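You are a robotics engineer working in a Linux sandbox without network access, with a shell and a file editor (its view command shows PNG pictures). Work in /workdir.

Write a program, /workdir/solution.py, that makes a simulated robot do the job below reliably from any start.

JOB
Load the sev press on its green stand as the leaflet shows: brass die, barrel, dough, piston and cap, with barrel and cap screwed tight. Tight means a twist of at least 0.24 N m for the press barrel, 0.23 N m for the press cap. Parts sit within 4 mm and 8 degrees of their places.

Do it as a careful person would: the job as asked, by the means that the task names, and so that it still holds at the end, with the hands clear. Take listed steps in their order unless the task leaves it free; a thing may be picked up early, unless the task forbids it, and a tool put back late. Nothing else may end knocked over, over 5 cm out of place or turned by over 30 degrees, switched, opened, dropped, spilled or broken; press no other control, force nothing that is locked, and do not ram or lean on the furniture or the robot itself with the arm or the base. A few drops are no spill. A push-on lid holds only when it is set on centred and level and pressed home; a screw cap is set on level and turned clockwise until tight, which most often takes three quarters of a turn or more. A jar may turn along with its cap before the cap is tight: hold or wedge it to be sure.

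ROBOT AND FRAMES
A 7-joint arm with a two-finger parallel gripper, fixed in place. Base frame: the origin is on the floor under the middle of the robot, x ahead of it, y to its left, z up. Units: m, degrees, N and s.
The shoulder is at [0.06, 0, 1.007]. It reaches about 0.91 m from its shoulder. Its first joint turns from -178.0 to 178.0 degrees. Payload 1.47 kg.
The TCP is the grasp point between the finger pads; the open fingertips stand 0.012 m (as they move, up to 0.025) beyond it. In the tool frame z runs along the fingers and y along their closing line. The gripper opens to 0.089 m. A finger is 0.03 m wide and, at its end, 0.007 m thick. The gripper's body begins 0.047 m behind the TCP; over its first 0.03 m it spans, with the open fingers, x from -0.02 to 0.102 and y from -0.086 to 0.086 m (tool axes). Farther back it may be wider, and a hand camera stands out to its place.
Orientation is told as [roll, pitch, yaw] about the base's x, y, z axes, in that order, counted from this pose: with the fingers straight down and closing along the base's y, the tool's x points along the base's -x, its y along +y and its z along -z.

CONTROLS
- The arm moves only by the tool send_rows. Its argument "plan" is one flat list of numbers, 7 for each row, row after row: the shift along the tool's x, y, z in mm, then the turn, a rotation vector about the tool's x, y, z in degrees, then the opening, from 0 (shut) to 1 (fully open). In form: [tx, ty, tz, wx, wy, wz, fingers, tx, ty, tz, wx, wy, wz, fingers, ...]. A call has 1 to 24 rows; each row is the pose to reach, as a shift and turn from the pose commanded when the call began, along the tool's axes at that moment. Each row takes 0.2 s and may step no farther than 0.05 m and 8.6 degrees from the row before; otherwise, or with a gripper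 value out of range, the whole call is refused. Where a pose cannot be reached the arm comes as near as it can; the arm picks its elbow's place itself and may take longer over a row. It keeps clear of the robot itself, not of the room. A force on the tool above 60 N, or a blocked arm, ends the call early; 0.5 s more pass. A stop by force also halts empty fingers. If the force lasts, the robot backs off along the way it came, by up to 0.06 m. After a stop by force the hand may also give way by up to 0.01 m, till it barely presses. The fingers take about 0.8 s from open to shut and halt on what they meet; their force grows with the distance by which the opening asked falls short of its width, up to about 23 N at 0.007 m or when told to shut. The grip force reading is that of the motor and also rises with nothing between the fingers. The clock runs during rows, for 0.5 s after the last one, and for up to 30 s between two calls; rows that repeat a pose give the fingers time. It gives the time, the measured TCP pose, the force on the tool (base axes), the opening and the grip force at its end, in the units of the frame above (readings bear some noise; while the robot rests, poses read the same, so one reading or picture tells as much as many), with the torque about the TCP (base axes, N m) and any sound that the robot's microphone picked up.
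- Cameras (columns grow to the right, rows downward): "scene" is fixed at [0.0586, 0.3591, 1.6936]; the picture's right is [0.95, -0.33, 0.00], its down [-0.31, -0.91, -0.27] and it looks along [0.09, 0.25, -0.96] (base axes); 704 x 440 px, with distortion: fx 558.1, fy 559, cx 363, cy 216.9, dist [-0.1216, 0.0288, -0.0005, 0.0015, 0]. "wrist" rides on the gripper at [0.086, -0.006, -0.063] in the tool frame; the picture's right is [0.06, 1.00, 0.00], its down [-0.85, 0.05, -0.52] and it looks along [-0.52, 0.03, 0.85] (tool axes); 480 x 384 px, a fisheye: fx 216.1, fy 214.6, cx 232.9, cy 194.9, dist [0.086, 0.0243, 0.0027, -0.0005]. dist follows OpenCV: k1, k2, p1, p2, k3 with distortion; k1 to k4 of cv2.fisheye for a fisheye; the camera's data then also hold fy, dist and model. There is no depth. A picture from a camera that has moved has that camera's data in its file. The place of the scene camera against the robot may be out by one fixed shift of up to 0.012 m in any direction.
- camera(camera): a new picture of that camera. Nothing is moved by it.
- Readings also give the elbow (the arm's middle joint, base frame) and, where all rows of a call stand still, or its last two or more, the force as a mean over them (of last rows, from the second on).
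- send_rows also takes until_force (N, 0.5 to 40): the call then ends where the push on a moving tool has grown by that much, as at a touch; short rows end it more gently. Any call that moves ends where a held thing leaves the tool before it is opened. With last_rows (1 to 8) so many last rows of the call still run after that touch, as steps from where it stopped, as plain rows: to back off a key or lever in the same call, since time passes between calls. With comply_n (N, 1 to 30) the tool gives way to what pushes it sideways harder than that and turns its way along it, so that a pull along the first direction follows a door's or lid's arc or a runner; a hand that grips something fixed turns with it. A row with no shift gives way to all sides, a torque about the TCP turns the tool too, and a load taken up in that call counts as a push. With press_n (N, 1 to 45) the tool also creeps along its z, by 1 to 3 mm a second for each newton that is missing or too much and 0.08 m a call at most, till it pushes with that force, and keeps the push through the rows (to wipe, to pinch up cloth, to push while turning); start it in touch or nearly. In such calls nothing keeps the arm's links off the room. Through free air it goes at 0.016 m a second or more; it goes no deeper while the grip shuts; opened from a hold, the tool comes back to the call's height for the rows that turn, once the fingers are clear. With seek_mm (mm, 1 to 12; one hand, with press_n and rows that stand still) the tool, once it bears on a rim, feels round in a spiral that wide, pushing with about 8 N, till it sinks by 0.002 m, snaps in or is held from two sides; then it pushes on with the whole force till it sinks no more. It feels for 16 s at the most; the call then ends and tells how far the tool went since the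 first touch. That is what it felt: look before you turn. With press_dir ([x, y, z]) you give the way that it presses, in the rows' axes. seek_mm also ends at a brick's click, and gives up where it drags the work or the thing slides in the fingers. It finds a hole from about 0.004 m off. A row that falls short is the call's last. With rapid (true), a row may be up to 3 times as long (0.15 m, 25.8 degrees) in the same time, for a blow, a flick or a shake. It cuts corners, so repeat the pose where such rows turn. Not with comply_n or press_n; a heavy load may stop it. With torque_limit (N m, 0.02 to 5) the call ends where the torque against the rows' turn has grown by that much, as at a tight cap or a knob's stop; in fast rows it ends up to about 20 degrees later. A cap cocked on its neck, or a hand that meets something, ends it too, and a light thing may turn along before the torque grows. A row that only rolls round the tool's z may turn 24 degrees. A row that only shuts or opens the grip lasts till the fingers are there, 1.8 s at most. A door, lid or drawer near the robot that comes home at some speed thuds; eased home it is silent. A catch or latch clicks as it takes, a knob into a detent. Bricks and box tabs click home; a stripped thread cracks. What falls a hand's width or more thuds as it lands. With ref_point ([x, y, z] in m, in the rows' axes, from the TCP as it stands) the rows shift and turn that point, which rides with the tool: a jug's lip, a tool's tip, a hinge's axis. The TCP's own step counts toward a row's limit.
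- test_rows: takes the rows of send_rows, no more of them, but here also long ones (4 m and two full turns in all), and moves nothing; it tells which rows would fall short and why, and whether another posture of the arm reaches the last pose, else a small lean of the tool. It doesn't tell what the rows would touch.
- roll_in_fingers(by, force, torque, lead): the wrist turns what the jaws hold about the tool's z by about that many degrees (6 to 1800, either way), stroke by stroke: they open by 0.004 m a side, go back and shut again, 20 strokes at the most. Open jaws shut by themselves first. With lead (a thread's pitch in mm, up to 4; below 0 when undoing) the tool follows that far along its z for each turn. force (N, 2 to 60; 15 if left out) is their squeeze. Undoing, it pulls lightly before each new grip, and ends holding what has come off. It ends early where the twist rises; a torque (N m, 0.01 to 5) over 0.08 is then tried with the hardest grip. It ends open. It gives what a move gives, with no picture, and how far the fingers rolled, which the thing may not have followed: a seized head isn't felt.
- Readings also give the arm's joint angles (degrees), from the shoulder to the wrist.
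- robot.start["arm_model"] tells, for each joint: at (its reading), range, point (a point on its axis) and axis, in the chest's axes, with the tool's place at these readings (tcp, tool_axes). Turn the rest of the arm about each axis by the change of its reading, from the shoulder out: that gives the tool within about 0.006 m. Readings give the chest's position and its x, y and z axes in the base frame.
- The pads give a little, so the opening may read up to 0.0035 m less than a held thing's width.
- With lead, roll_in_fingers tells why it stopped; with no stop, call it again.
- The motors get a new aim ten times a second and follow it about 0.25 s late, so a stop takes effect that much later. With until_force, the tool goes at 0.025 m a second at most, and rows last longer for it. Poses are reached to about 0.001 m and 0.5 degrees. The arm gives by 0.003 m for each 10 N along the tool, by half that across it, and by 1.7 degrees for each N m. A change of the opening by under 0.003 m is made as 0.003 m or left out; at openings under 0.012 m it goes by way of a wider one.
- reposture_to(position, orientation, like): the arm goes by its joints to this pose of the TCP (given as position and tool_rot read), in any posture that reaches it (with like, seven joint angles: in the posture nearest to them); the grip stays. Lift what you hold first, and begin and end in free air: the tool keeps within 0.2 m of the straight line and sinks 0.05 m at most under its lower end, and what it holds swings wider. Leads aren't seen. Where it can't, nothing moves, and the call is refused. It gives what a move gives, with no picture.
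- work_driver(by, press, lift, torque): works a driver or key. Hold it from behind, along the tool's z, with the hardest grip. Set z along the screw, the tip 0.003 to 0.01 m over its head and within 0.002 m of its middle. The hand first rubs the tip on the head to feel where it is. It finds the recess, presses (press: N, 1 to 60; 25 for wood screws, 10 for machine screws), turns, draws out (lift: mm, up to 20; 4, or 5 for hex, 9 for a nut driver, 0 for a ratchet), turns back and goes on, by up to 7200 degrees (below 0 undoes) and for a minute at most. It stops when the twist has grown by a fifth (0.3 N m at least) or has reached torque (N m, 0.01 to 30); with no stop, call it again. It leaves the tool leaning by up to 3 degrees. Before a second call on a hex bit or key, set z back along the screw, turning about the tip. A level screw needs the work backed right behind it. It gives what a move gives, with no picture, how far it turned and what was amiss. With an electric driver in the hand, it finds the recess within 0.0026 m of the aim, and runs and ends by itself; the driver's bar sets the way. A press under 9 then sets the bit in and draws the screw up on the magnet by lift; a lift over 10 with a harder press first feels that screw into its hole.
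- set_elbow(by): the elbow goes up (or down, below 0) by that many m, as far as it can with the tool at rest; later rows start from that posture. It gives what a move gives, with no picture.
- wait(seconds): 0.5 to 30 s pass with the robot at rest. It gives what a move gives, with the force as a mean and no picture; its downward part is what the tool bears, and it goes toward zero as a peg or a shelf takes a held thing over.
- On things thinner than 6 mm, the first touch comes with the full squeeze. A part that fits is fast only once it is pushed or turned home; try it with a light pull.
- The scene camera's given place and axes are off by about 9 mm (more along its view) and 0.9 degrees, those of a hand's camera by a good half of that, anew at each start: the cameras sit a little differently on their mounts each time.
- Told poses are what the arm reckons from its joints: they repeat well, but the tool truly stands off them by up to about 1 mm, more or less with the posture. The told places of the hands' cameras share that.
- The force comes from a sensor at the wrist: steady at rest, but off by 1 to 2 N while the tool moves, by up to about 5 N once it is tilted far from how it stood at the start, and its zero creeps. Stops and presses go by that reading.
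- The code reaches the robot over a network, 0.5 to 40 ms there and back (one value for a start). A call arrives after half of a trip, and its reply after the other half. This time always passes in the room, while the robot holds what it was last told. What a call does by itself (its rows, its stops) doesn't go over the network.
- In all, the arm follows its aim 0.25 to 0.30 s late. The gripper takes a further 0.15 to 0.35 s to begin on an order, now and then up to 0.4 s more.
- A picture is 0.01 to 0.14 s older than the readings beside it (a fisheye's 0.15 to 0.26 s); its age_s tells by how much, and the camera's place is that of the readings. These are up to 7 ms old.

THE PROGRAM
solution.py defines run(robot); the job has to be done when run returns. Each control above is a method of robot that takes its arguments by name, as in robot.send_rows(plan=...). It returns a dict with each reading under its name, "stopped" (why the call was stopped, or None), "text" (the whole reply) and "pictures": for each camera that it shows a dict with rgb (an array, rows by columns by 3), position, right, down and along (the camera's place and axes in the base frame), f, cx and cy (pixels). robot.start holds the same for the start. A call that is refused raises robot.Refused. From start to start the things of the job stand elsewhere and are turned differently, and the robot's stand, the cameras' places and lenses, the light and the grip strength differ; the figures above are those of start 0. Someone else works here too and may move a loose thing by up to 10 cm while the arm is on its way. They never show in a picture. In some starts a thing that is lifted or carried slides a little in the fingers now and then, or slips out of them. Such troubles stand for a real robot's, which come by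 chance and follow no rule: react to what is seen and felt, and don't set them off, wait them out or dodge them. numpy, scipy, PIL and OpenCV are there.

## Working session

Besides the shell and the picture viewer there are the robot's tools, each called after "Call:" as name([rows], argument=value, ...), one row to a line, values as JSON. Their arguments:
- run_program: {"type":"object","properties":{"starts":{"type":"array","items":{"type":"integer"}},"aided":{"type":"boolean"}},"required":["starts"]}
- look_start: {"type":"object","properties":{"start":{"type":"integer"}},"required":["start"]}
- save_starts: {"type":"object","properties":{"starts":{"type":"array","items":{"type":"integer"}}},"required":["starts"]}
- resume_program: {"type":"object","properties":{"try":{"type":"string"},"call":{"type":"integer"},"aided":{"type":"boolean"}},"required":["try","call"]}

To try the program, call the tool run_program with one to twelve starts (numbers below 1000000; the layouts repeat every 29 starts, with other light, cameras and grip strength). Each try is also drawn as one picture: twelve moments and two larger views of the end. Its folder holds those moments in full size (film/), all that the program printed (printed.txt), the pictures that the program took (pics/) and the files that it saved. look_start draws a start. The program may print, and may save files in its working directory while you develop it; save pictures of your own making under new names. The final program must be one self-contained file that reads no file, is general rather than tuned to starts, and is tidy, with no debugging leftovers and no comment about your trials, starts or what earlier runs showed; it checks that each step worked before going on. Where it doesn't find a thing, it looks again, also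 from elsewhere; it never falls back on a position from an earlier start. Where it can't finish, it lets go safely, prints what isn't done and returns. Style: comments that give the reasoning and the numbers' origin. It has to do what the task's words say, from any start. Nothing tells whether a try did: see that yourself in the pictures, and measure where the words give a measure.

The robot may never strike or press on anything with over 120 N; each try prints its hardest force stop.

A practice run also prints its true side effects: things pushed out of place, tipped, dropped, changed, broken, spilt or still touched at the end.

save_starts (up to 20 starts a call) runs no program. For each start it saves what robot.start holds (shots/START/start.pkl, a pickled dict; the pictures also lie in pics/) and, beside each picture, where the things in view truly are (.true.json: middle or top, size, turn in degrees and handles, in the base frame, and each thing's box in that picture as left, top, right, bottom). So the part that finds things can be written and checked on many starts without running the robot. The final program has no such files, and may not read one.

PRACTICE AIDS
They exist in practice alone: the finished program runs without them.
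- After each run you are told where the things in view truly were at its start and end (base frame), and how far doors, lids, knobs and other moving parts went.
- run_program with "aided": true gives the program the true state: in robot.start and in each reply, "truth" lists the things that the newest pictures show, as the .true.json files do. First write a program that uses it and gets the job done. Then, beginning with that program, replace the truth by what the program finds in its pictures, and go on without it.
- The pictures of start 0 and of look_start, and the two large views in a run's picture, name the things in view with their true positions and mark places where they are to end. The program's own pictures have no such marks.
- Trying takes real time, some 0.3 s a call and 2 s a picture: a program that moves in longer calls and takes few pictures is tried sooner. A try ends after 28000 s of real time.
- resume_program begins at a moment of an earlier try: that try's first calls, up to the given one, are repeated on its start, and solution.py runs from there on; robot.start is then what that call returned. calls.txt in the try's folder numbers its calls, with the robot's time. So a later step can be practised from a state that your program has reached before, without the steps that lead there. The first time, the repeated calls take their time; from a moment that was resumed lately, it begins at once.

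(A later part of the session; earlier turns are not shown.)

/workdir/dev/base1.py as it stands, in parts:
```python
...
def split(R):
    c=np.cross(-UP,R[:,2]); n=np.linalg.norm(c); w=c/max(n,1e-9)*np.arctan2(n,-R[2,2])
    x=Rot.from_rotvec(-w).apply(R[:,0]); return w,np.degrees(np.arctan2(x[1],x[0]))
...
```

Call:
run_program(starts=[300,301,302,303,304,305,307,308,309,310,311,312])

```text
start 300: the program ran to its end; ended at 646 s after 351 calls; force stops 0; side effects: none; picture: runs/066_start300/film.png
truly, at the start (base frame, m): brass sev die middle [0.283, 0.657, 0.763], turned 57.0 degrees; gram flour dough middle [0.385, 0.604, 0.774], turned 139.0 degrees; press piston middle [0.28, 0.348, 0.755], turned -60.0 degrees; press barrel middle [0.462, 0.429, 0.765], turned -2.0 degrees; press cap middle [0.256, 0.476, 0.758], turned -138.0 degrees; steel gathiya die middle [0.225, 0.577, 0.763], turned 54.0 degrees; teal mailer right inner wall middle [-0.015, 0.754, 0.741], turned to 0.0 degrees (shut 90.0, open 0.0); die rest middle [0.253, 0.616, 0.75], turned -36.0 degrees
truly, at the end (base frame, m): 
truly, parts that move: teal mailer right inner wall turns from 90 (shut) to 0 (open) degrees: 0 at the start, 0 to 0 on the way, 0 at the end
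die: done
barrel: done
dough: done
piston: done
cap: done

start 301: the program ran to its end; ended at 754 s after 428 calls; force stops 0; side effects: none; picture: runs/066_start301/film.png
truly, at the start (base frame, m): brass sev die middle [0.244, 0.665, 0.762], turned 55.0 degrees; gram flour dough middle [0.457, 0.397, 0.775], turned -44.0 degrees; press piston middle [0.497, 0.473, 0.756], turned -89.0 degrees; press barrel middle [0.56, 0.511, 0.767], turned -34.0 degrees; press cap middle [0.308, 0.404, 0.759], turned -47.0 degrees; dough saucer middle [0.36, 0.298, 0.744], turned -12.0 degrees
truly, at the end (base frame, m): press barrel middle [0.41, 0.525, 0.872], turned 142.0 degrees; press cap middle [0.41, 0.525, 0.963], turned -135.0 degrees; dough saucer middle [0.36, 0.298, 0.744], turned -12.0 degrees; steel gathiya die middle [0.172, 0.594, 0.762], turned 45.0 degrees
truly, parts that move: teal mailer right inner wall turns from 90 (shut) to 0 (open) degrees: 0 at the start, 0 to 0 on the way, 0 at the end; teal mailer right front ear turns from 90 (shut) to 0 (open) degrees: -0 at the start, -0 to -0 on the way, -0 at the end; teal mailer right wall top turns from 90 (shut) to 0 (open) degrees: 0 at the start, 0 to 0 on the way, 0 at the end; teal mailer right outer wall turns from 90 (shut) to 0 (open) degrees: -0 at the start, -0 to -0 on the way, -0 at the end; teal mailer front wall turns from 90 (shut) to 0 (open) degrees: 0 at the start, 0 to 0 on the way, 0 at the end; teal mailer right back ear turns from 90 (shut) to 0 (open) degrees: 0 at the start, 0 to 0 on the way, 0 at the end
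die: it slipped out of the fingers
die: it slipped out of the fingers
die: done
barrel: done
dough: done
piston: done
cap: done

start 302: the program ran to its end; ended at 661 s after 373 calls; force stops 0; side effects: none; picture: runs/066_start302/film.png
truly, at the start (base frame, m): brass sev die middle [0.216, 0.681, 0.775], turned -140.0 degrees; gram flour dough middle [0.329, 0.523, 0.787], turned 6.0 degrees; press piston middle [0.037, 0.661, 0.77], turned 34.0 degrees; press barrel middle [0.192, 0.443, 0.78], turned 32.0 degrees; press cap middle [0.178, 0.538, 0.773], turned -69.0 degrees; dough saucer middle [0.346, 0.405, 0.758], turned 91.0 degrees
truly, at the end (base frame, m): press barrel middle [0.319, 0.622, 0.878], turned -31.0 degrees; press cap middle [0.319, 0.622, 0.965], turned -110.0 degrees; dough saucer middle [0.346, 0.405, 0.758], turned 91.0 degrees; steel gathiya die middle [0.156, 0.624, 0.775], turned 43.0 degrees; die rest middle [0.188, 0.654, 0.764], turned -47.0 degrees
truly, parts that move: teal mailer right lid wing turns from 90 (shut) to 0 (open) degrees: 0 at the start, 0 to 0 on the way, 0 at the end; teal mailer tuck flap turns from 90 (shut) to 0 (open) degrees: -0 at the start, -0 to -0 on the way, -0 at the end; teal mailer right back ear turns from 90 (shut) to 0 (open) degrees: 0 at the start, 0 to 0 on the way, 0 at the end; teal mailer lid turns from 90 (shut) to 0 (open) degrees: -0 at the start, -0 to -0 on the way, -0 at the end; teal mailer right inner wall turns from 90 (shut) to 0 (open) degrees: 0 at the start, 0 to 0 on the way, 0 at the end; teal mailer right wall top turns from 90 (shut) to 0 (open) degrees: 0 at the start, 0 to 0 on the way, 0 at the end; teal mailer right outer wall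 turns from 90 (shut) to 0 (open) degrees: -0 at the start, -0 to -0 on the way, -0 at the end
die: done
barrel: done
dough: done
piston: done
cap: done

start 303: the program ran to its end; ended at 735 s after 404 calls; force stops 0; side effects: none; picture: runs/066_start303/film.png
truly, at the start (base frame, m): brass sev die middle [0.371, 0.702, 0.768], turned -132.0 degrees; gram flour dough middle [0.372, 0.619, 0.776], turned -168.0 degrees; press piston middle [0.295, 0.336, 0.759], turned 125.0 degrees; press barrel middle [0.319, 0.522, 0.769], turned -92.0 degrees; press cap middle [0.516, 0.401, 0.762], turned 85.0 degrees; dough saucer middle [0.388, 0.34, 0.749], turned 96.0 degrees
truly, at the end (base frame, m): press barrel middle [0.407, 0.496, 0.861], turned 70.0 degrees; press cap middle [0.407, 0.496, 0.941], turned -9.0 degrees; dough saucer middle [0.388, 0.34, 0.749], turned 96.0 degrees
truly, parts that move: teal mailer right inner wall turns from 90 (shut) to 0 (open) degrees: 0 at the start, 0 to 0 on the way, 0 at the end; teal mailer right wall top turns from 90 (shut) to 0 (open) degrees: 0 at the start, 0 to 0 on the way, 0 at the end; teal mailer right outer wall turns from 90 (shut) to 0 (open) degrees: -0 at the start, -0 to -0 on the way, -0 at the end; teal mailer right front ear turns from 90 (shut) to 0 (open) degrees: -0 at the start, -0 to -0 on the way, -0 at the end; teal mailer right back ear turns from 90 (shut) to 0 (open) degrees: 0 at the start, 0 to 0 on the way, 0 at the end
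die: done
barrel: it has slid far in the fingers
barrel: done
dough: done
piston: done
cap: done

start 304: the program ran to its end; ended at 965 s after 526 calls; force stops 0; side effects: none; picture: runs/066_start304/film.png
truly, at the start (base frame, m): 
truly, at the end (base frame, m): 
die: done
barrel: it has been moved
barrel: it needs another hold to go in
barrel: done
dough: done
piston: done
cap: it slipped out of the fingers
cap: done

start 305: the program ran to its end; ended at 650 s after 358 calls; force stops 0; side effects: none; picture: runs/066_start305/film.png
truly, at the start (base frame, m): brass sev die middle [0.735, 0.252, 0.769], turned 176.0 degrees; gram flour dough middle [0.615, 0.063, 0.782], turned -156.0 degrees; press piston middle [0.648, -0.083, 0.762], turned -38.0 degrees; press barrel middle [0.742, -0.028, 0.772], turned -37.0 degrees; press cap middle [0.783, 0.142, 0.765], turned 168.0 degrees; dough saucer middle [0.5, -0.01, 0.75], turned -20.0 degrees
truly, at the end (base frame, m): press barrel middle [0.682, 0.106, 0.871], turned -41.0 degrees; press cap middle [0.682, 0.106, 0.958], turned 17.0 degrees; dough saucer middle [0.5, -0.01, 0.75], turned -20.0 degrees; steel gathiya die middle [0.64, 0.259, 0.769], turned -5.0 degrees
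truly, parts that move: teal mailer right inner wall turns from 90 (shut) to 0 (open) degrees: 0 at the start, 0 to 0 on the way, 0 at the end; teal mailer right wall top turns from 90 (shut) to 0 (open) degrees: 0 at the start, 0 to 0 on the way, 0 at the end; teal mailer right outer wall turns from 90 (shut) to 0 (open) degrees: -0 at the start, -0 to -0 on the way, -0 at the end; teal mailer right front ear turns from 90 (shut) to 0 (open) degrees: -0 at the start, -0 to -0 on the way, -0 at the end; teal mailer right back ear turns from 90 (shut) to 0 (open) degrees: 0 at the start, 0 to 0 on the way, 0 at the end
die: done
barrel: done
dough: done
piston: done
cap: done

start 307: the program ran to its end; ended at 631 s after 356 calls; force stops 0; side effects: none; picture: runs/066_start307/film.png
truly, at the start (base frame, m): brass sev die middle [0.515, 0.417, 0.762], turned 19.0 degrees; gram flour dough middle [0.358, 0.415, 0.776], turned 163.0 degrees; press piston middle [0.436, 0.153, 0.757], turned 106.0 degrees; press barrel middle [0.537, 0.12, 0.769], turned -32.0 degrees; press cap middle [0.411, 0.256, 0.761], turned 168.0 degrees; dough saucer middle [0.461, 0.041, 0.745], turned 154.0 degrees; steel gathiya die middle [0.433, 0.381, 0.762], turned 25.0 degrees
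truly, at the end (base frame, m): press barrel middle [0.556, 0.21, 0.873], turned 101.0 degrees; press cap middle [0.556, 0.21, 0.964], turned 125.0 degrees; dough saucer middle [0.461, 0.041, 0.745], turned 154.0 degrees; steel gathiya die middle [0.433, 0.381, 0.762], turned 25.0 degrees; die rest middle [0.474, 0.401, 0.751], turned -65.0 degrees
truly, parts that move: teal mailer right lid wing turns from 90 (shut) to 0 (open) degrees: 0 at the start, 0 to 0 on the way, 0 at the end; teal mailer right back ear turns from 90 (shut) to 0 (open) degrees: 0 at the start, 0 to 0 on the way, 0 at the end; teal mailer right inner wall turns from 90 (shut) to 0 (open) degrees: 0 at the start, 0 to 0 on the way, 0 at the end; teal mailer right wall top turns from 90 (shut) to 0 (open) degrees: 0 at the start, 0 to 0 on the way, 0 at the end; teal mailer tuck flap turns from 90 (shut) to 0 (open) degrees: -0 at the start, -0 to -0 on the way, -0 at the end; teal mailer right outer wall turns from 90 (shut) to 0 (open) degrees: -0 at the start, -0 to -0 on the way, -0 at the end; teal mailer lid turns from 90 (shut) to 0 (open) degrees: -0 at the start, -0 to -0 on the way, -0 at the end; teal mailer right front ear turns from 90 (shut) to 0 (open) degrees: -0 at the start, -0 to -0 on the way, -0 at the end
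die: done
barrel: done
dough: done
piston: done
cap: done

start 308: the program ran to its end; ended at 730 s after 410 calls; force stops 0; side effects: none; picture: runs/066_start308/film.png
truly, at the start (base frame, m): brass sev die middle [0.482, 0.299, 0.76], turned -3.0 degrees; gram flour dough middle [0.627, 0.36, 0.772], turned 123.0 degrees; press piston middle [0.675, 0.292, 0.754], turned -96.0 degrees; press barrel middle [0.591, 0.1, 0.765], turned 111.0 degrees; press cap middle [0.613, 0.497, 0.757], turned 115.0 degrees; steel gathiya die middle [0.393, 0.311, 0.76], turned -6.0 degrees; die rest middle [0.436, 0.307, 0.748], turned -96.0 degrees
truly, at the end (base frame, m): press barrel middle [0.577, 0.255, 0.869], turned -17.0 degrees; press cap middle [0.577, 0.255, 0.96], turned -79.0 degrees; dough saucer middle [0.467, 0.171, 0.741], turned -28.0 degrees; steel gathiya die middle [0.393, 0.311, 0.76], turned -6.0 degrees; die rest middle [0.436, 0.307, 0.748], turned -96.0 degrees
truly, parts that move: teal mailer right inner wall turns from 90 (shut) to 0 (open) degrees: 0 at the start, 0 to 0 on the way, 0 at the end; teal mailer right wall top turns from 90 (shut) to 0 (open) degrees: 0 at the start, 0 to 0 on the way, 0 at the end; teal mailer right front ear turns from 90 (shut) to 0 (open) degrees: -0 at the start, -0 to -0 on the way, -0 at the end; teal mailer right outer wall turns from 90 (shut) to 0 (open) degrees: -0 at the start, -0 to -0 on the way, -0 at the end; teal mailer right back ear turns from 90 (shut) to 0 (open) degrees: 0 at the start, 0 to 0 on the way, 0 at the end; teal mailer right lid wing turns from 90 (shut) to 0 (open) degrees: 0 at the start, 0 to 0 on the way, 0 at the end
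die: done
barrel: done
dough: the fingers missed it
dough: done
piston: done
cap: done

start 309: the program ran to its end; ended at 746 s after 421 calls; force stops 0; side effects: none; picture: runs/066_start309/film.png
truly, at the start (base frame, m): brass sev die middle [0.123, 0.672, 0.761], turned 33.0 degrees; gram flour dough middle [0.299, 0.704, 0.772], turned -19.0 degrees; press piston middle [0.351, 0.551, 0.756], turned -83.0 degrees; press barrel middle [0.099, 0.4, 0.765], turned -85.0 degrees; press cap middle [0.08, 0.52, 0.758], turned 127.0 degrees; dough saucer middle [0.263, 0.397, 0.745], turned 56.0 degrees
truly, at the end (base frame, m): press barrel middle [0.261, 0.556, 0.858], turned -13.0 degrees; press cap middle [0.261, 0.556, 0.939], turned 145.0 degrees; dough saucer middle [0.263, 0.397, 0.745], turned 56.0 degrees
truly, parts that move: teal mailer right inner wall turns from 90 (shut) to 0 (open) degrees: 0 at the start, 0 to 0 on the way, 0 at the end; teal mailer right wall top turns from 90 (shut) to 0 (open) degrees: 0 at the start, 0 to 0 on the way, 0 at the end; teal mailer right back ear turns from 90 (shut) to 0 (open) degrees: 0 at the start, 0 to 0 on the way, 0 at the end; teal mailer right outer wall turns from 90 (shut) to 0 (open) degrees: -0 at the start, -0 to -0 on the way, -0 at the end; teal mailer right lid wing turns from 90 (shut) to 0 (open) degrees: 0 at the start, 0 to 0 on the way, 0 at the end; teal mailer right front ear turns from 90 (shut) to 0 (open) degrees: -0 at the start, -0 to -0 on the way, -0 at the end
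die: done
barrel: done
dough: done
piston: the fingers missed it
piston: done
cap: done

start 310: the program ran to its end; ended at 696 s after 404 calls; force stops 0; side effects: none; picture: runs/066_start310/film.png
truly, at the start (base frame, m): brass sev die middle [0.671, 0.337, 0.775], turned -132.0 degrees; gram flour dough middle [0.511, 0.078, 0.784], turned 139.0 degrees; press piston middle [0.698, 0.163, 0.768], turned 22.0 degrees; press barrel middle [0.628, -0.03, 0.778], turned -137.0 degrees; press cap middle [0.386, 0.205, 0.77], turned -25.0 degrees; dough saucer middle [0.385, -0.042, 0.756], turned 57.0 degrees; steel gathiya die middle [0.589, 0.286, 0.775], turned 34.0 degrees
truly, at the end (base frame, m): press barrel middle [0.583, 0.116, 0.872], turned -133.0 degrees; press cap middle [0.583, 0.116, 0.955], turned 126.0 degrees; dough saucer middle [0.385, -0.042, 0.756], turned 57.0 degrees; steel gathiya die middle [0.589, 0.286, 0.775], turned 34.0 degrees; die rest middle [0.629, 0.313, 0.763], turned -56.0 degrees
truly, parts that move: teal mailer right inner wall turns from 90 (shut) to 0 (open) degrees: 0 at the start, 0 to 0 on the way, 0 at the end; teal mailer right wall top turns from 90 (shut) to 0 (open) degrees: 0 at the start, 0 to 0 on the way, 0 at the end; teal mailer right outer wall turns from 90 (shut) to 0 (open) degrees: -0 at the start, -0 to -0 on the way, -0 at the end; teal mailer right front ear turns from 90 (shut) to 0 (open) degrees: -0 at the start, -0 to -0 on the way, -0 at the end; teal mailer right back ear turns from 90 (shut) to 0 (open) degrees: 0 at the start, 0 to 0 on the way, 0 at the end; teal mailer right lid wing turns from 90 (shut) to 0 (open) degrees: 0 at the start, 0 to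 0 on the way, 0 at the end; teal mailer front wall turns from 90 (shut) to 0 (open) degrees: 0 at the start, 0 to 0 on the way, 0 at the end
die: done
barrel: it needs another hold to go in
barrel: done
dough: done
piston: done
cap: done

start 311: the program ran to its end; ended at 617 s after 351 calls; force stops 0; side effects: none; picture: runs/066_start311/film.png
truly, at the start (base frame, m): brass sev die middle [0.097, 0.607, 0.775], turned 42.0 degrees; gram flour dough middle [0.336, 0.366, 0.784], turned 66.0 degrees; press piston middle [0.285, 0.463, 0.767], turned -151.0 degrees; press barrel middle [0.419, 0.503, 0.777], turned 50.0 degrees; press cap middle [0.09, 0.483, 0.77], turned -58.0 degrees; steel gathiya die middle [0.027, 0.556, 0.775], turned 37.0 degrees; die rest middle [0.063, 0.584, 0.763], turned -53.0 degrees; dough saucer middle [0.208, 0.413, 0.756], turned 63.0 degrees
truly, at the end (base frame, m): press barrel middle [0.238, 0.567, 0.871], turned 80.0 degrees; press cap middle [0.238, 0.567, 0.954], turned 16.0 degrees; dough saucer middle [0.208, 0.413, 0.756], turned 63.0 degrees; steel gathiya die middle [0.027, 0.556, 0.775], turned 37.0 degrees; die rest middle [0.063, 0.584, 0.763], turned -53.0 degrees
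truly, parts that move: teal mailer right inner wall turns from 90 (shut) to 0 (open) degrees: 0 at the start, 0 to 0 on the way, 0 at the end; teal mailer right wall top turns from 90 (shut) to 0 (open) degrees: 0 at the start, 0 to 0 on the way, 0 at the end; teal mailer right outer wall turns from 90 (shut) to 0 (open) degrees: -0 at the start, -0 to -0 on the way, -0 at the end; teal mailer right back ear turns from 90 (shut) to 0 (open) degrees: 0 at the start, 0 to 0 on the way, 0 at the end; teal mailer right lid wing turns from 90 (shut) to 0 (open) degrees: 0 at the start, 0 to 0 on the way, 0 at the end; teal mailer right front ear turns from 90 (shut) to 0 (open) degrees: -0 at the start, -0 to -0 on the way, -0 at the end
die: done
barrel: done
dough: done
piston: done
cap: done

start 312: the program ran to its end; ended at 821 s after 462 calls; force stops 0; side effects: none; picture: runs/066_start312/film.png
truly, at the start (base frame, m): brass sev die middle [0.164, 0.572, 0.764], turned 49.0 degrees; gram flour dough middle [0.243, 0.551, 0.774], turned 2.0 degrees; press piston middle [0.383, 0.338, 0.756], turned -46.0 degrees; press barrel middle [0.386, 0.458, 0.767], turned -124.0 degrees; press cap middle [0.208, 0.379, 0.759], turned 36.0 degrees; dough saucer middle [0.304, 0.238, 0.745], turned 97.0 degrees; steel gathiya die middle [0.081, 0.522, 0.764], turned 29.0 degrees; die rest middle [0.122, 0.545, 0.751], turned -61.0 degrees
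truly, at the end (base frame, m): press barrel middle [0.296, 0.485, 0.865], turned -95.0 degrees; press cap middle [0.296, 0.485, 0.952], turned 179.0 degrees; dough saucer middle [0.304, 0.238, 0.745], turned 97.0 degrees; steel gathiya die middle [0.081, 0.522, 0.764], turned 29.0 degrees; die rest middle [0.122, 0.545, 0.751], turned -61.0 degrees; leaflet middle [0.421, 0.692, 0.873], turned -46.0 degrees
truly, parts that move: teal mailer right inner wall turns from 90 (shut) to 0 (open) degrees: 0 at the start, 0 to 0 on the way, 0 at the end; teal mailer right front ear turns from 90 (shut) to 0 (open) degrees: -0 at the start, -0 to -0 on the way, -0 at the end; teal mailer right wall top turns from 90 (shut) to 0 (open) degrees: 0 at the start, 0 to 0 on the way, 0 at the end; teal mailer right outer wall turns from 90 (shut) to 0 (open) degrees: -0 at the start, -0 to -0 on the way, -0 at the end; teal mailer right back ear turns from 90 (shut) to 0 (open) degrees: 0 at the start, 0 to 0 on the way, 0 at the end
die: done
barrel: done
dough: done
piston: done
cap: done
```

```bash
cd /workdir && python - <<'E'
import cv2,glob,numpy as np
ims=[]
for d in sorted(glob.glob('runs/066_*')):
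    f=sorted(glob.glob(d+'/pics/*wrist.png'))
    im=cv2.imread(f[-2]); cv2.putText(im,d[-3:]+' '+f[-2].split('/')[-1][:3],(60,40),0,0.8,(0,255,255),2); ims.append(im)
cv2.imwrite('pics/end66.png',np.vstack([np.hstack(ims[k:k+4]) for k in (0,4,8)]))
E
```

```text
(no output)
```

View /workdir/pics/end66.png

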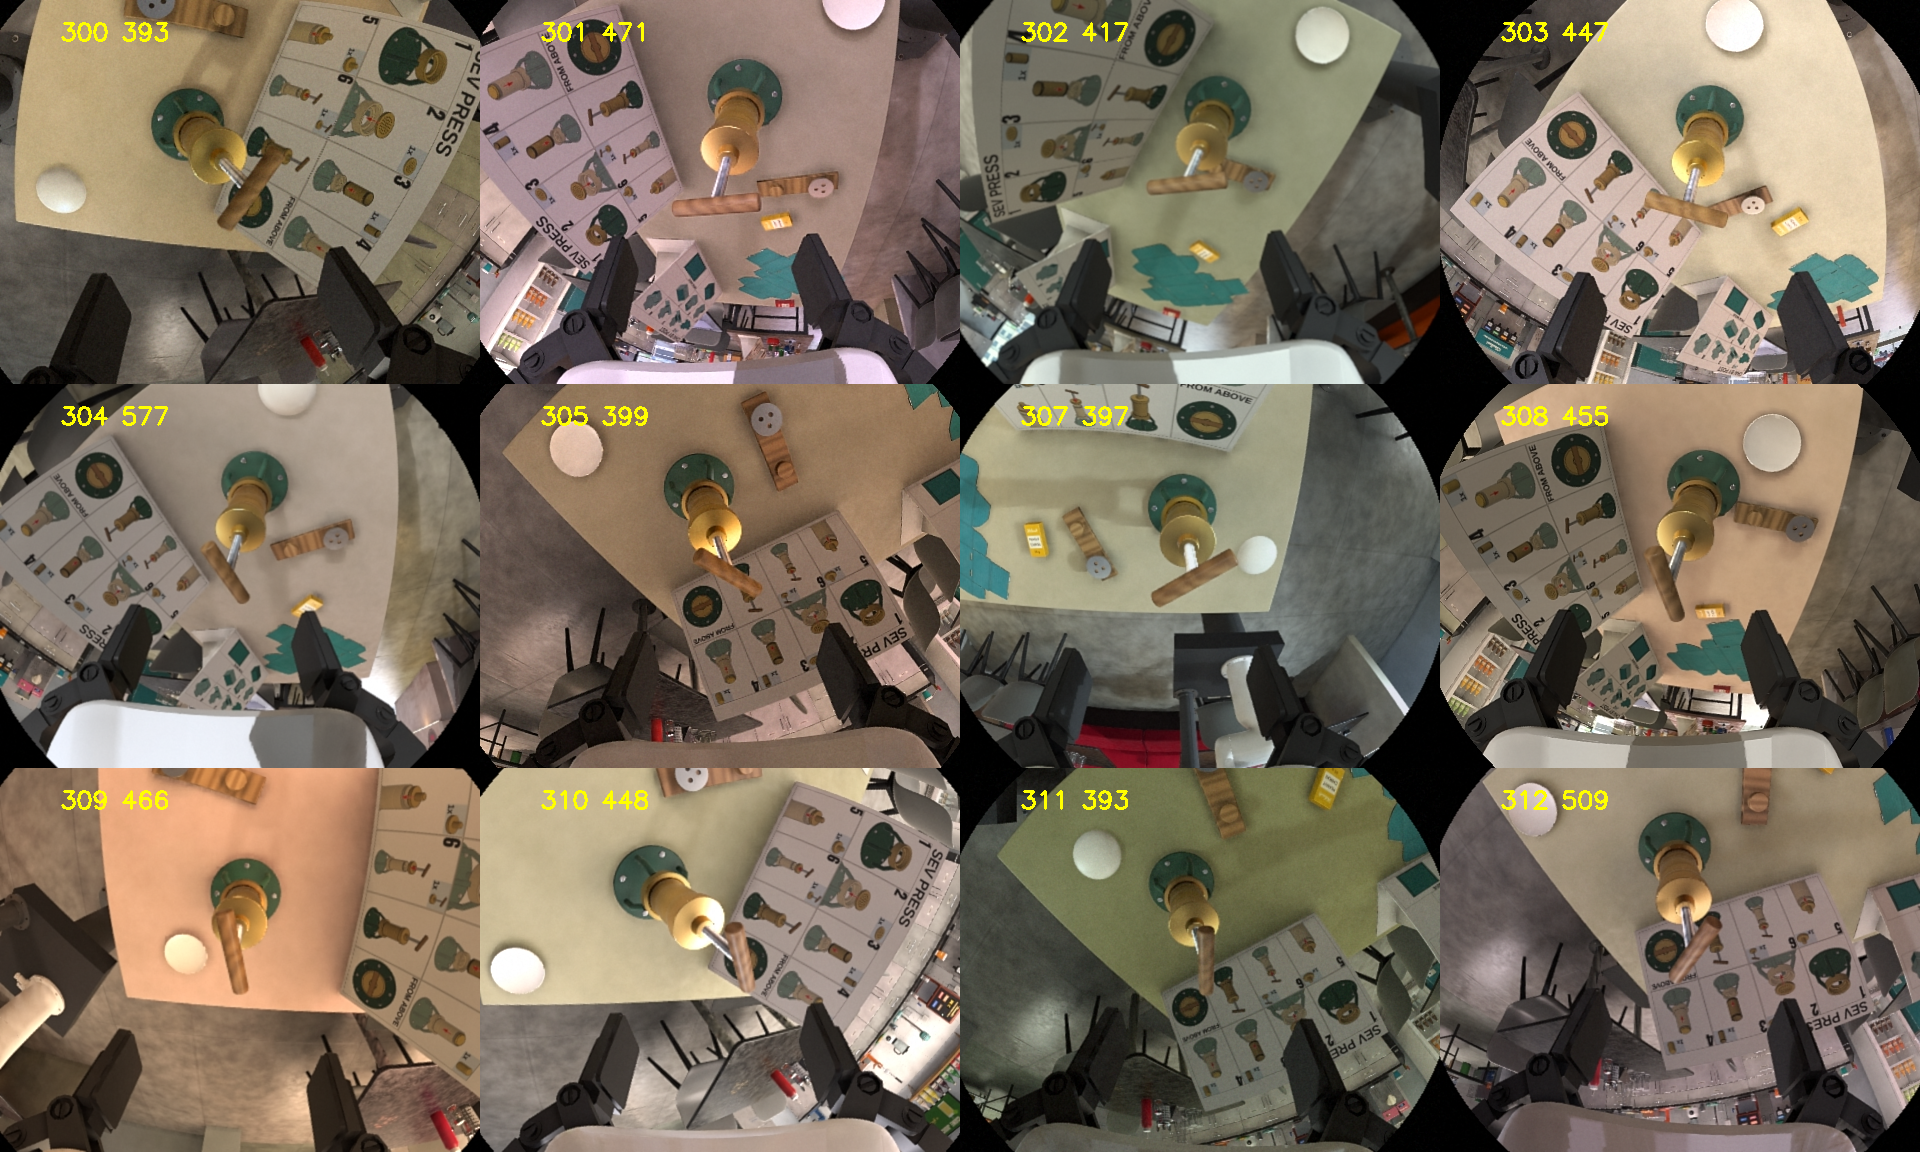

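View /workdir/runs/066_start304/film.png

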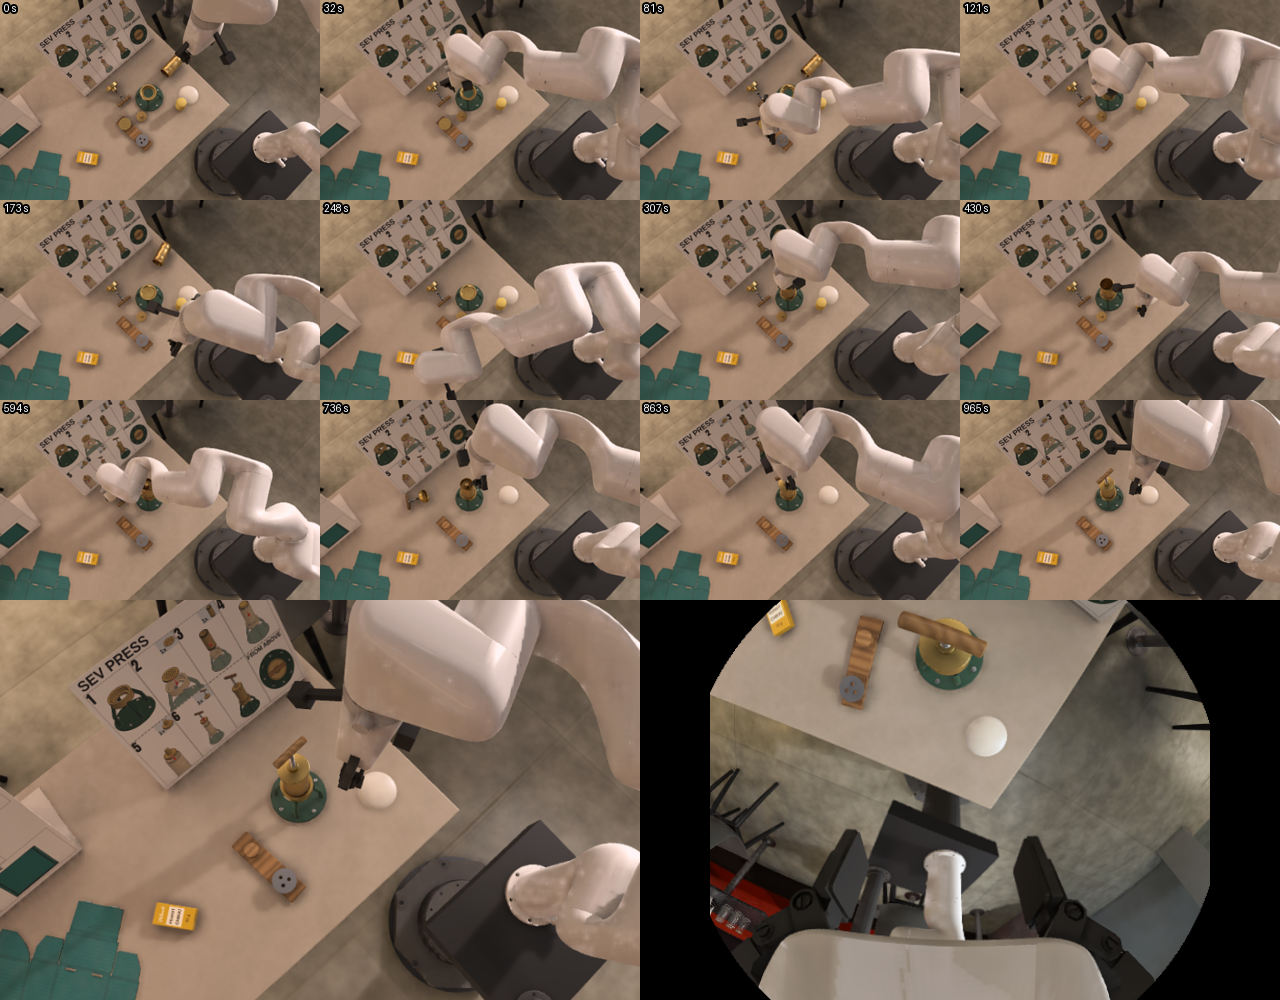

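Call:
run_program(starts=[313,314,315,316,317,318,319,320,321,322,323,324])

```text
start 313: the program ran to its end; ended at 635 s after 355 calls; force stops 0; side effects: none; picture: runs/067_start313/film.png
truly, at the start (base frame, m): brass sev die middle [0.238, 0.679, 0.76], turned -148.0 degrees; gram flour dough middle [0.237, 0.461, 0.773], turned 52.0 degrees; press piston middle [0.3, 0.553, 0.754], turned 81.0 degrees; press barrel middle [0.302, 0.385, 0.766], turned 57.0 degrees; press cap middle [0.146, 0.49, 0.758], turned 88.0 degrees; steel gathiya die middle [0.188, 0.599, 0.76], turned 56.0 degrees; die rest middle [0.215, 0.64, 0.748], turned -34.0 degrees; dough saucer middle [0.392, 0.304, 0.742], turned 72.0 degrees; peanut chikki bar middle [0.073, 0.73, 0.746], turned -80.0 degrees
truly, at the end (base frame, m): press barrel middle [0.399, 0.548, 0.871], turned 160.0 degrees; press cap middle [0.399, 0.548, 0.963], turned 77.0 degrees; dough saucer middle [0.392, 0.304, 0.742], turned 72.0 degrees; steel gathiya die middle [0.188, 0.599, 0.76], turned 56.0 degrees
truly, parts that move: teal mailer right inner wall turns from 90 (shut) to 0 (open) degrees: 0 at the start, 0 to 0 on the way, 0 at the end; teal mailer right front ear turns from 90 (shut) to 0 (open) degrees: -0 at the start, -0 to -0 on the way, -0 at the end; teal mailer right wall top turns from 90 (shut) to 0 (open) degrees: 0 at the start, 0 to 0 on the way, 0 at the end; teal mailer right outer wall turns from 90 (shut) to 0 (open) degrees: -0 at the start, -0 to -0 on the way, -0 at the end; teal mailer right back ear turns from 90 (shut) to 0 (open) degrees: 0 at the start, 0 to 0 on the way, 0 at the end; teal mailer front wall turns from 90 (shut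) to 0 (open) degrees: 0 at the start, 0 to 0 on the way, 0 at the end
die: done
barrel: done
dough: done
piston: done
cap: done

start 314: the program ran to its end; ended at 712 s after 415 calls; force stops 0; side effects: none; picture: runs/067_start314/film.png
truly, at the start (base frame, m): 
truly, at the end (base frame, m): 
truly, parts that move: teal mailer right lid wing turns from 90 (shut) to 0 (open) degrees: 0 at the start, 0 to 0 on the way, 0 at the end; teal mailer right back ear turns from 90 (shut) to 0 (open) degrees: 0 at the start, 0 to 0 on the way, 0 at the end; teal mailer right inner wall turns from 90 (shut) to 0 (open) degrees: 0 at the start, 0 to 0 on the way, 0 at the end; teal mailer right wall top turns from 90 (shut) to 0 (open) degrees: 0 at the start, 0 to 0 on the way, 0 at the end; teal mailer right outer wall turns from 90 (shut) to 0 (open) degrees: -0 at the start, -0 to -0 on the way, -0 at the end; teal mailer tuck flap turns from 90 (shut) to 0 (open) degrees: -0 at the start, -0 to -0 on the way, -0 at the end; teal mailer lid turns from 90 (shut) to 0 (open) degrees: -0 at the start, -0 to -0 on the way, -0 at the end
die: it slipped out of the fingers
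die: done
barrel: done
dough: done
piston: done
cap: done

start 315: the program ran to its end; ended at 674 s after 378 calls; force stops 0; side effects: none; picture: runs/067_start315/film.png
truly, at the start (base frame, m): brass sev die middle [0.248, 0.645, 0.777], turned 44.0 degrees; gram flour dough middle [0.329, 0.212, 0.785], turned -137.0 degrees; press piston middle [0.434, 0.401, 0.768], turned 141.0 degrees; press barrel middle [0.281, 0.538, 0.778], turned 76.0 degrees; press cap middle [0.214, 0.418, 0.771], turned 141.0 degrees; steel gathiya die middle [0.193, 0.566, 0.777], turned 53.0 degrees; dough saucer middle [0.395, 0.319, 0.757], turned 41.0 degrees; die rest middle [0.221, 0.603, 0.764], turned -37.0 degrees
truly, at the end (base frame, m): press barrel middle [0.36, 0.501, 0.871], turned -19.0 degrees; press cap middle [0.36, 0.501, 0.953], turned -178.0 degrees; dough saucer middle [0.395, 0.319, 0.757], turned 41.0 degrees; steel gathiya die middle [0.193, 0.566, 0.777], turned 53.0 degrees; die rest middle [0.221, 0.603, 0.764], turned -37.0 degrees
truly, parts that move: teal mailer right lid wing turns from 90 (shut) to 0 (open) degrees: 0 at the start, 0 to 0 on the way, 0 at the end; teal mailer right inner wall turns from 90 (shut) to 0 (open) degrees: 0 at the start, 0 to 0 on the way, 0 at the end; teal mailer right back ear turns from 90 (shut) to 0 (open) degrees: 0 at the start, 0 to 0 on the way, 0 at the end; teal mailer right wall top turns from 90 (shut) to 0 (open) degrees: 0 at the start, 0 to 0 on the way, 0 at the end; teal mailer right outer wall turns from 90 (shut) to 0 (open) degrees: -0 at the start, -0 to -0 on the way, -0 at the end; teal mailer tuck flap turns from 90 (shut) to 0 (open) degrees: -0 at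 the start, -0 to -0 on the way, -0 at the end; teal mailer lid turns from 90 (shut) to 0 (open) degrees: -0 at the start, -0 to -0 on the way, -0 at the end
die: done
barrel: done
dough: done
piston: the fingers missed it
piston: done
cap: done

start 316: the program ran to its end; ended at 777 s after 452 calls; force stops 0; side effects: none; picture: runs/067_start316/film.png
truly, at the start (base frame, m): brass sev die middle [0.3, 0.482, 0.764], turned 59.0 degrees; gram flour dough middle [0.507, 0.244, 0.776], turned 56.0 degrees; press piston middle [0.25, 0.614, 0.758], turned 21.0 degrees; press barrel middle [0.296, 0.349, 0.769], turned -56.0 degrees; press cap middle [0.456, 0.486, 0.763], turned -103.0 degrees; dough saucer middle [0.414, 0.195, 0.746], turned 2.0 degrees
truly, at the end (base frame, m): press barrel middle [0.418, 0.401, 0.87], turned 21.0 degrees; press cap middle [0.418, 0.401, 0.958], turned -27.0 degrees; dough saucer middle [0.414, 0.195, 0.746], turned 2.0 degrees; steel gathiya die middle [0.228, 0.43, 0.764], turned 36.0 degrees; die rest middle [0.266, 0.458, 0.752], turned -54.0 degrees
truly, parts that move: teal mailer right front ear turns from 90 (shut) to 0 (open) degrees: -0 at the start, -0 to -0 on the way, -0 at the end; teal mailer right inner wall turns from 90 (shut) to 0 (open) degrees: 0 at the start, 0 to 0 on the way, 0 at the end; teal mailer right wall top turns from 90 (shut) to 0 (open) degrees: 0 at the start, 0 to 0 on the way, 0 at the end; teal mailer right outer wall turns from 90 (shut) to 0 (open) degrees: -0 at the start, -0 to -0 on the way, -0 at the end; teal mailer front wall turns from 90 (shut) to 0 (open) degrees: 0 at the start, 0 to 0 on the way, 0 at the end; teal mailer right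 back ear turns from 90 (shut) to 0 (open) degrees: 0 at the start, 0 to 0 on the way, 0 at the end
die: done
barrel: the fingers missed it
barrel: done
dough: done
piston: done
cap: it slipped out of the fingers
cap: done

start 317: the program ran to its end; ended at 716 s after 397 calls; force stops 0; side effects: none; picture: runs/067_start317/film.png
truly, at the start (base frame, m): brass sev die middle [0.296, 0.627, 0.765], turned 40.0 degrees; gram flour dough middle [0.388, 0.254, 0.775], turned -74.0 degrees; press piston middle [0.492, 0.422, 0.757], turned 8.0 degrees; press barrel middle [0.314, 0.435, 0.768], turned -68.0 degrees; press cap middle [0.175, 0.441, 0.76], turned -142.0 degrees; steel gathiya die middle [0.209, 0.575, 0.765], turned 30.0 degrees; die rest middle [0.25, 0.599, 0.752], turned -60.0 degrees; dough saucer middle [0.423, 0.361, 0.746], turned 91.0 degrees
truly, at the end (base frame, m): press barrel middle [0.363, 0.523, 0.868], turned -12.0 degrees; press cap middle [0.363, 0.523, 0.955], turned 58.0 degrees; dough saucer middle [0.423, 0.361, 0.746], turned 91.0 degrees; steel gathiya die middle [0.204, 0.572, 0.765], turned 30.0 degrees; die rest middle [0.246, 0.597, 0.752], turned -60.0 degrees
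truly, parts that move: teal mailer right front ear turns from 90 (shut) to 0 (open) degrees: -0 at the start, -0 to -0 on the way, -0 at the end; teal mailer right outer wall turns from 90 (shut) to 0 (open) degrees: -0 at the start, -0 to -0 on the way, -0 at the end; teal mailer right inner wall turns from 90 (shut) to 0 (open) degrees: 0 at the start, 0 to 0 on the way, 0 at the end; teal mailer right wall top turns from 90 (shut) to 0 (open) degrees: 0 at the start, 0 to 0 on the way, 0 at the end; teal mailer front wall turns from 90 (shut) to 0 (open) degrees: 0 at the start, 0 to 0 on the way, 0 at the end
die: it slipped out of the fingers
die: done
barrel: done
dough: done
piston: done
cap: done

start 318: the program ran to its end; ended at 673 s after 367 calls; force stops 0; side effects: none; picture: runs/067_start318/film.png
truly, at the start (base frame, m): brass sev die middle [0.039, 0.708, 0.768], turned 74.0 degrees; gram flour dough middle [0.14, 0.574, 0.779], turned -120.0 degrees; press piston middle [0.415, 0.571, 0.762], turned 101.0 degrees; press barrel middle [0.13, 0.661, 0.772], turned 124.0 degrees; press cap middle [0.066, 0.536, 0.765], turned -142.0 degrees; dough saucer middle [0.202, 0.508, 0.751], turned 25.0 degrees; steel gathiya die middle [-0.007, 0.625, 0.768], turned 63.0 degrees; die rest middle [0.014, 0.665, 0.757], turned -27.0 degrees; leaflet middle [0.256, 0.856, 0.88], turned -28.0 degrees
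truly, at the end (base frame, m): press barrel middle [0.224, 0.65, 0.866], turned -111.0 degrees; press cap middle [0.224, 0.65, 0.948], turned 139.0 degrees; dough saucer middle [0.202, 0.508, 0.751], turned 25.0 degrees; steel gathiya die middle [-0.007, 0.625, 0.768], turned 63.0 degrees
truly, parts that move: teal mailer right inner wall turns from 90 (shut) to 0 (open) degrees: 0 at the start, 0 to 0 on the way, 0 at the end; teal mailer right wall top turns from 90 (shut) to 0 (open) degrees: 0 at the start, 0 to 0 on the way, 0 at the end; teal mailer right outer wall turns from 90 (shut) to 0 (open) degrees: -0 at the start, -0 to -0 on the way, -0 at the end; teal mailer right back ear turns from 90 (shut) to 0 (open) degrees: 0 at the start, 0 to 0 on the way, 0 at the end; teal mailer right lid wing turns from 90 (shut) to 0 (open) degrees: 0 at the start, 0 to 0 on the way, 0 at the end; teal mailer right front ear turns from 90 (shut) to 0 (open) degrees: -0 at the start, -0 to -0 on the way, -0 at the end
die: done
barrel: done
dough: done
piston: done
cap: done

start 319: the program ran to its end; ended at 762 s after 423 calls; force stops 0; side effects: none; picture: runs/067_start319/film.png
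truly, at the start (base frame, m): brass sev die middle [0.12, 0.636, 0.767], turned 32.0 degrees; gram flour dough middle [0.119, 0.51, 0.781], turned -71.0 degrees; press piston middle [0.039, 0.764, 0.762], turned 93.0 degrees; press barrel middle [0.344, 0.493, 0.773], turned -114.0 degrees; press cap middle [-0.009, 0.47, 0.755], turned 137.0 degrees; steel gathiya die middle [0.061, 0.568, 0.767], turned 47.0 degrees; die rest middle [0.092, 0.602, 0.755], turned -43.0 degrees
truly, at the end (base frame, m): press barrel middle [0.231, 0.561, 0.879], turned -53.0 degrees; press cap middle [0.231, 0.561, 0.972], turned 153.0 degrees; dough saucer middle [0.185, 0.371, 0.749], turned 72.0 degrees; steel gathiya die middle [0.061, 0.568, 0.767], turned 47.0 degrees; die rest middle [0.092, 0.602, 0.755], turned -43.0 degrees
truly, parts that move: teal mailer right inner wall turns from 90 (shut) to 0 (open) degrees: 0 at the start, 0 to 0 on the way, 0 at the end; teal mailer right wall top turns from 90 (shut) to 0 (open) degrees: 0 at the start, 0 to 0 on the way, 0 at the end; teal mailer right front ear turns from 90 (shut) to 0 (open) degrees: -0 at the start, -0 to -0 on the way, -0 at the end; teal mailer right outer wall turns from 90 (shut) to 0 (open) degrees: -0 at the start, -0 to -0 on the way, -0 at the end; teal mailer front wall turns from 90 (shut) to 0 (open) degrees: 0 at the start, 0 to 0 on the way, 0 at the end; teal mailer right back ear turns from 90 (shut) to 0 (open) degrees: 0 at the start, 0 to 0 on the way, 0 at the end; teal mailer right lid wing turns from 90 (shut) to 0 (open) degrees: 0 at the start, 0 to 0 on the way, 0 at the end
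die: done
barrel: it needs another hold to go in
barrel: done
dough: done
piston: done
cap: done

start 320: the program ran to its end; ended at 673 s after 390 calls; force stops 0; side effects: none; picture: runs/067_start320/film.png
truly, at the start (base frame, m): brass sev die middle [0.337, 0.567, 0.769], turned -140.0 degrees; gram flour dough middle [0.175, 0.622, 0.78], turned 167.0 degrees; press piston middle [0.37, 0.41, 0.762], turned -169.0 degrees; press barrel middle [0.552, 0.378, 0.773], turned 6.0 degrees; press cap middle [0.471, 0.439, 0.767], turned -146.0 degrees; steel gathiya die middle [0.267, 0.499, 0.769], turned 44.0 degrees; die rest middle [0.3, 0.531, 0.756], turned -46.0 degrees
truly, at the end (base frame, m): press barrel middle [0.432, 0.536, 0.872], turned -113.0 degrees; press cap middle [0.432, 0.536, 0.959], turned -84.0 degrees; steel gathiya die middle [0.267, 0.499, 0.769], turned 44.0 degrees; dough saucer middle [0.43, 0.317, 0.75], turned 74.0 degrees; die rest middle [0.3, 0.531, 0.756], turned -46.0 degrees
truly, parts that move: teal mailer right lid wing turns from 90 (shut) to 0 (open) degrees: 0 at the start, 0 to 0 on the way, 0 at the end; teal mailer right inner wall turns from 90 (shut) to 0 (open) degrees: 0 at the start, 0 to 0 on the way, 0 at the end; teal mailer right back ear turns from 90 (shut) to 0 (open) degrees: 0 at the start, 0 to 0 on the way, 0 at the end; teal mailer right wall top turns from 90 (shut) to 0 (open) degrees: 0 at the start, 0 to 0 on the way, 0 at the end; teal mailer right outer wall turns from 90 (shut) to 0 (open) degrees: -0 at the start, -0 to -0 on the way, -0 at the end; teal mailer right front ear turns from 90 (shut) to 0 (open) degrees: -0 at the start, -0 to -0 on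 the way, -0 at the end; teal mailer lid turns from 90 (shut) to 0 (open) degrees: -0 at the start, -0 to -0 on the way, -0 at the end; teal mailer back wall turns from 90 (shut) to 0 (open) degrees: -0 at the start, -0 to -0 on the way, -0 at the end
die: done
barrel: done
dough: the fingers missed it
dough: done
piston: done
cap: done

start 321: the program ran to its end; ended at 751 s after 427 calls; force stops 0; side effects: none; picture: runs/067_start321/film.png
truly, at the start (base frame, m): brass sev die middle [0.328, 0.593, 0.775], turned 170.0 degrees; gram flour dough middle [0.227, 0.385, 0.783], turned 159.0 degrees; press piston middle [0.289, 0.407, 0.767], turned 65.0 degrees; press barrel middle [0.53, 0.486, 0.777], turned 51.0 degrees; press cap middle [0.476, 0.382, 0.77], turned -155.0 degrees; dough saucer middle [0.363, 0.257, 0.757], turned 20.0 degrees
truly, at the end (base frame, m): press barrel middle [0.404, 0.504, 0.867], turned 97.0 degrees; press cap middle [0.404, 0.504, 0.947], turned 124.0 degrees; dough saucer middle [0.363, 0.257, 0.757], turned 20.0 degrees; steel gathiya die middle [0.238, 0.609, 0.775], turned -10.0 degrees; die rest middle [0.282, 0.601, 0.763], turned -100.0 degrees
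truly, parts that move: teal mailer right inner wall turns from 90 (shut) to 0 (open) degrees: 0 at the start, 0 to 0 on the way, 0 at the end; teal mailer right wall top turns from 90 (shut) to 0 (open) degrees: 0 at the start, 0 to 0 on the way, 0 at the end; teal mailer right lid wing turns from 90 (shut) to 0 (open) degrees: 0 at the start, 0 to 0 on the way, 0 at the end; teal mailer right back ear turns from 90 (shut) to 0 (open) degrees: 0 at the start, 0 to 0 on the way, 0 at the end; teal mailer right outer wall turns from 90 (shut) to 0 (open) degrees: -0 at the start, -0 to -0 on the way, -0 at the end
die: done
barrel: done
dough: done
piston: it slipped out of the fingers
piston: done
cap: done

start 322: the program ran to its end; ended at 715 s after 401 calls; force stops 0; side effects: none; picture: runs/067_start322/film.png
truly, at the start (base frame, m): brass sev die middle [0.276, 0.459, 0.777], turned -127.0 degrees; gram flour dough middle [0.446, 0.471, 0.787], turned -104.0 degrees; press piston middle [0.466, 0.298, 0.769], turned 96.0 degrees; press barrel middle [0.532, 0.413, 0.78], turned -94.0 degrees; press cap middle [0.383, 0.553, 0.773], turned 27.0 degrees; steel gathiya die middle [0.197, 0.417, 0.777], turned 25.0 degrees; die rest middle [0.236, 0.435, 0.765], turned -65.0 degrees; teal mailer right inner wall middle [0.014, 0.658, 0.755], turned to 0.0 degrees (shut 90.0, open 0.0); teal mailer right front ear middle [-0.103, 0.65, 0.755], turned to -0.0 degrees (shut 90.0, open 0.0)
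truly, at the end (base frame, m): press barrel middle [0.376, 0.425, 0.88], turned 1.0 degrees; press cap middle [0.376, 0.425, 0.968], turned -79.0 degrees; steel gathiya die middle [0.197, 0.417, 0.777], turned 25.0 degrees; die rest middle [0.236, 0.435, 0.765], turned -65.0 degrees; dough saucer middle [0.362, 0.172, 0.758], turned 55.0 degrees
truly, parts that move: teal mailer right inner wall turns from 90 (shut) to 0 (open) degrees: 0 at the start, 0 to 0 on the way, 0 at the end; teal mailer right front ear turns from 90 (shut) to 0 (open) degrees: -0 at the start, -0 to -0 on the way, -0 at the end; teal mailer right wall top turns from 90 (shut) to 0 (open) degrees: 0 at the start, 0 to 0 on the way, 0 at the end; teal mailer right outer wall turns from 90 (shut) to 0 (open) degrees: -0 at the start, -0 to -0 on the way, -0 at the end; teal mailer right back ear turns from 90 (shut) to 0 (open) degrees: 0 at the start, 0 to 0 on the way, 0 at the end; teal mailer right lid wing turns from 90 (shut) to 0 (open) degrees: 0 at the start, 0 to 0 on the way, 0 at the end
die: done
barrel: done
dough: it slipped out of the fingers
dough: done
piston: done
cap: done

start 323: the program ran to its end; ended at 731 s after 408 calls; force stops 0; side effects: none; picture: runs/067_start323/film.png
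truly, at the start (base frame, m): brass sev die middle [0.74, 0.128, 0.77], turned -157.0 degrees; gram flour dough middle [0.394, -0.087, 0.78], turned 76.0 degrees; press piston middle [0.492, 0.052, 0.762], turned 77.0 degrees; press barrel middle [0.596, -0.113, 0.773], turned -120.0 degrees; press cap middle [0.709, -0.017, 0.765], turned 124.0 degrees; peanut chikki bar middle [0.554, 0.417, 0.755], turned -54.0 degrees; steel gathiya die middle [0.652, 0.146, 0.77], turned -14.0 degrees
truly, at the end (base frame, m): press barrel middle [0.634, 0.05, 0.875], turned 128.0 degrees; press cap middle [0.634, 0.05, 0.965], turned -29.0 degrees; dough saucer middle [0.494, -0.092, 0.75], turned 6.0 degrees; steel gathiya die middle [0.652, 0.146, 0.77], turned -14.0 degrees; die rest middle [0.694, 0.135, 0.757], turned -104.0 degrees
truly, parts that move: teal mailer right lid wing turns from 90 (shut) to 0 (open) degrees: 0 at the start, 0 to 0 on the way, 0 at the end; teal mailer right inner wall turns from 90 (shut) to 0 (open) degrees: 0 at the start, 0 to 0 on the way, 0 at the end; teal mailer right back ear turns from 90 (shut) to 0 (open) degrees: 0 at the start, 0 to 0 on the way, 0 at the end; teal mailer tuck flap turns from 90 (shut) to 0 (open) degrees: -0 at the start, -0 to -0 on the way, -0 at the end
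die: done
barrel: done
dough: done
piston: the fingers missed it
piston: done
cap: done

start 324: the program ran to its end; ended at 721 s after 420 calls; force stops 0; side effects: none; picture: runs/067_start324/film.png
truly, at the start (base frame, m): brass sev die middle [0.571, 0.237, 0.762], turned -38.0 degrees; gram flour dough middle [0.386, 0.187, 0.777], turned 82.0 degrees; press piston middle [0.378, 0.056, 0.758], turned 108.0 degrees; press barrel middle [0.711, -0.004, 0.769], turned -11.0 degrees; press cap middle [0.492, 0.026, 0.764], turned 117.0 degrees; steel gathiya die middle [0.483, 0.264, 0.762], turned -18.0 degrees; die rest middle [0.528, 0.25, 0.751], turned -108.0 degrees; peanut chikki bar middle [0.514, 0.347, 0.75], turned -107.0 degrees; teal mailer right lid wing middle [0.595, 0.477, 0.743], turned to 0.0 degrees (shut 90.0, open 0.0); teal mailer right back ear middle [0.544, 0.549, 0.743], turned to 0.0 degrees (shut 90.0, open 0.0); teal mailer tuck flap middle [0.728, 0.457, 0.743], turned to -0.0 degrees (shut 90.0, open 0.0)
truly, at the end (base frame, m): press cap middle [0.575, 0.031, 0.967], turned 116.0 degrees; dough saucer middle [0.389, -0.078, 0.746], turned -10.0 degrees; steel gathiya die middle [0.483, 0.264, 0.762], turned -18.0 degrees; die rest middle [0.528, 0.25, 0.751], turned -108.0 degrees; leaflet middle [0.838, 0.008, 0.874], turned -101.0 degrees
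truly, parts that move: teal mailer right lid wing turns from 90 (shut) to 0 (open) degrees: 0 at the start, 0 to 0 on the way, 0 at the end; teal mailer right back ear turns from 90 (shut) to 0 (open) degrees: 0 at the start, 0 to 0 on the way, 0 at the end; teal mailer tuck flap turns from 90 (shut) to 0 (open) degrees: -0 at the start, -0 to -0 on the way, -0 at the end; teal mailer lid turns from 90 (shut) to 0 (open) degrees: -0 at the start, -0 to -0 on the way, -0 at the end; teal mailer right inner wall turns from 90 (shut) to 0 (open) degrees: 0 at the start, 0 to 0 on the way, 0 at the end; teal mailer back wall turns from 90 (shut) to 0 (open) degrees: -0 at the start, -0 to -0 on the way, -0 at the end; teal mailer right wall top turns from 90 (shut) to 0 (open) degrees: 0 at the start, 0 to 0 on the way, 0 at the end; teal mailer right outer wall turns from 90 (shut) to 0 (open) degrees: -0 at the start, -0 to -0 on the way, -0 at the end
die: done
barrel: done
dough: done
piston: the fingers missed it
piston: done
cap: done
```

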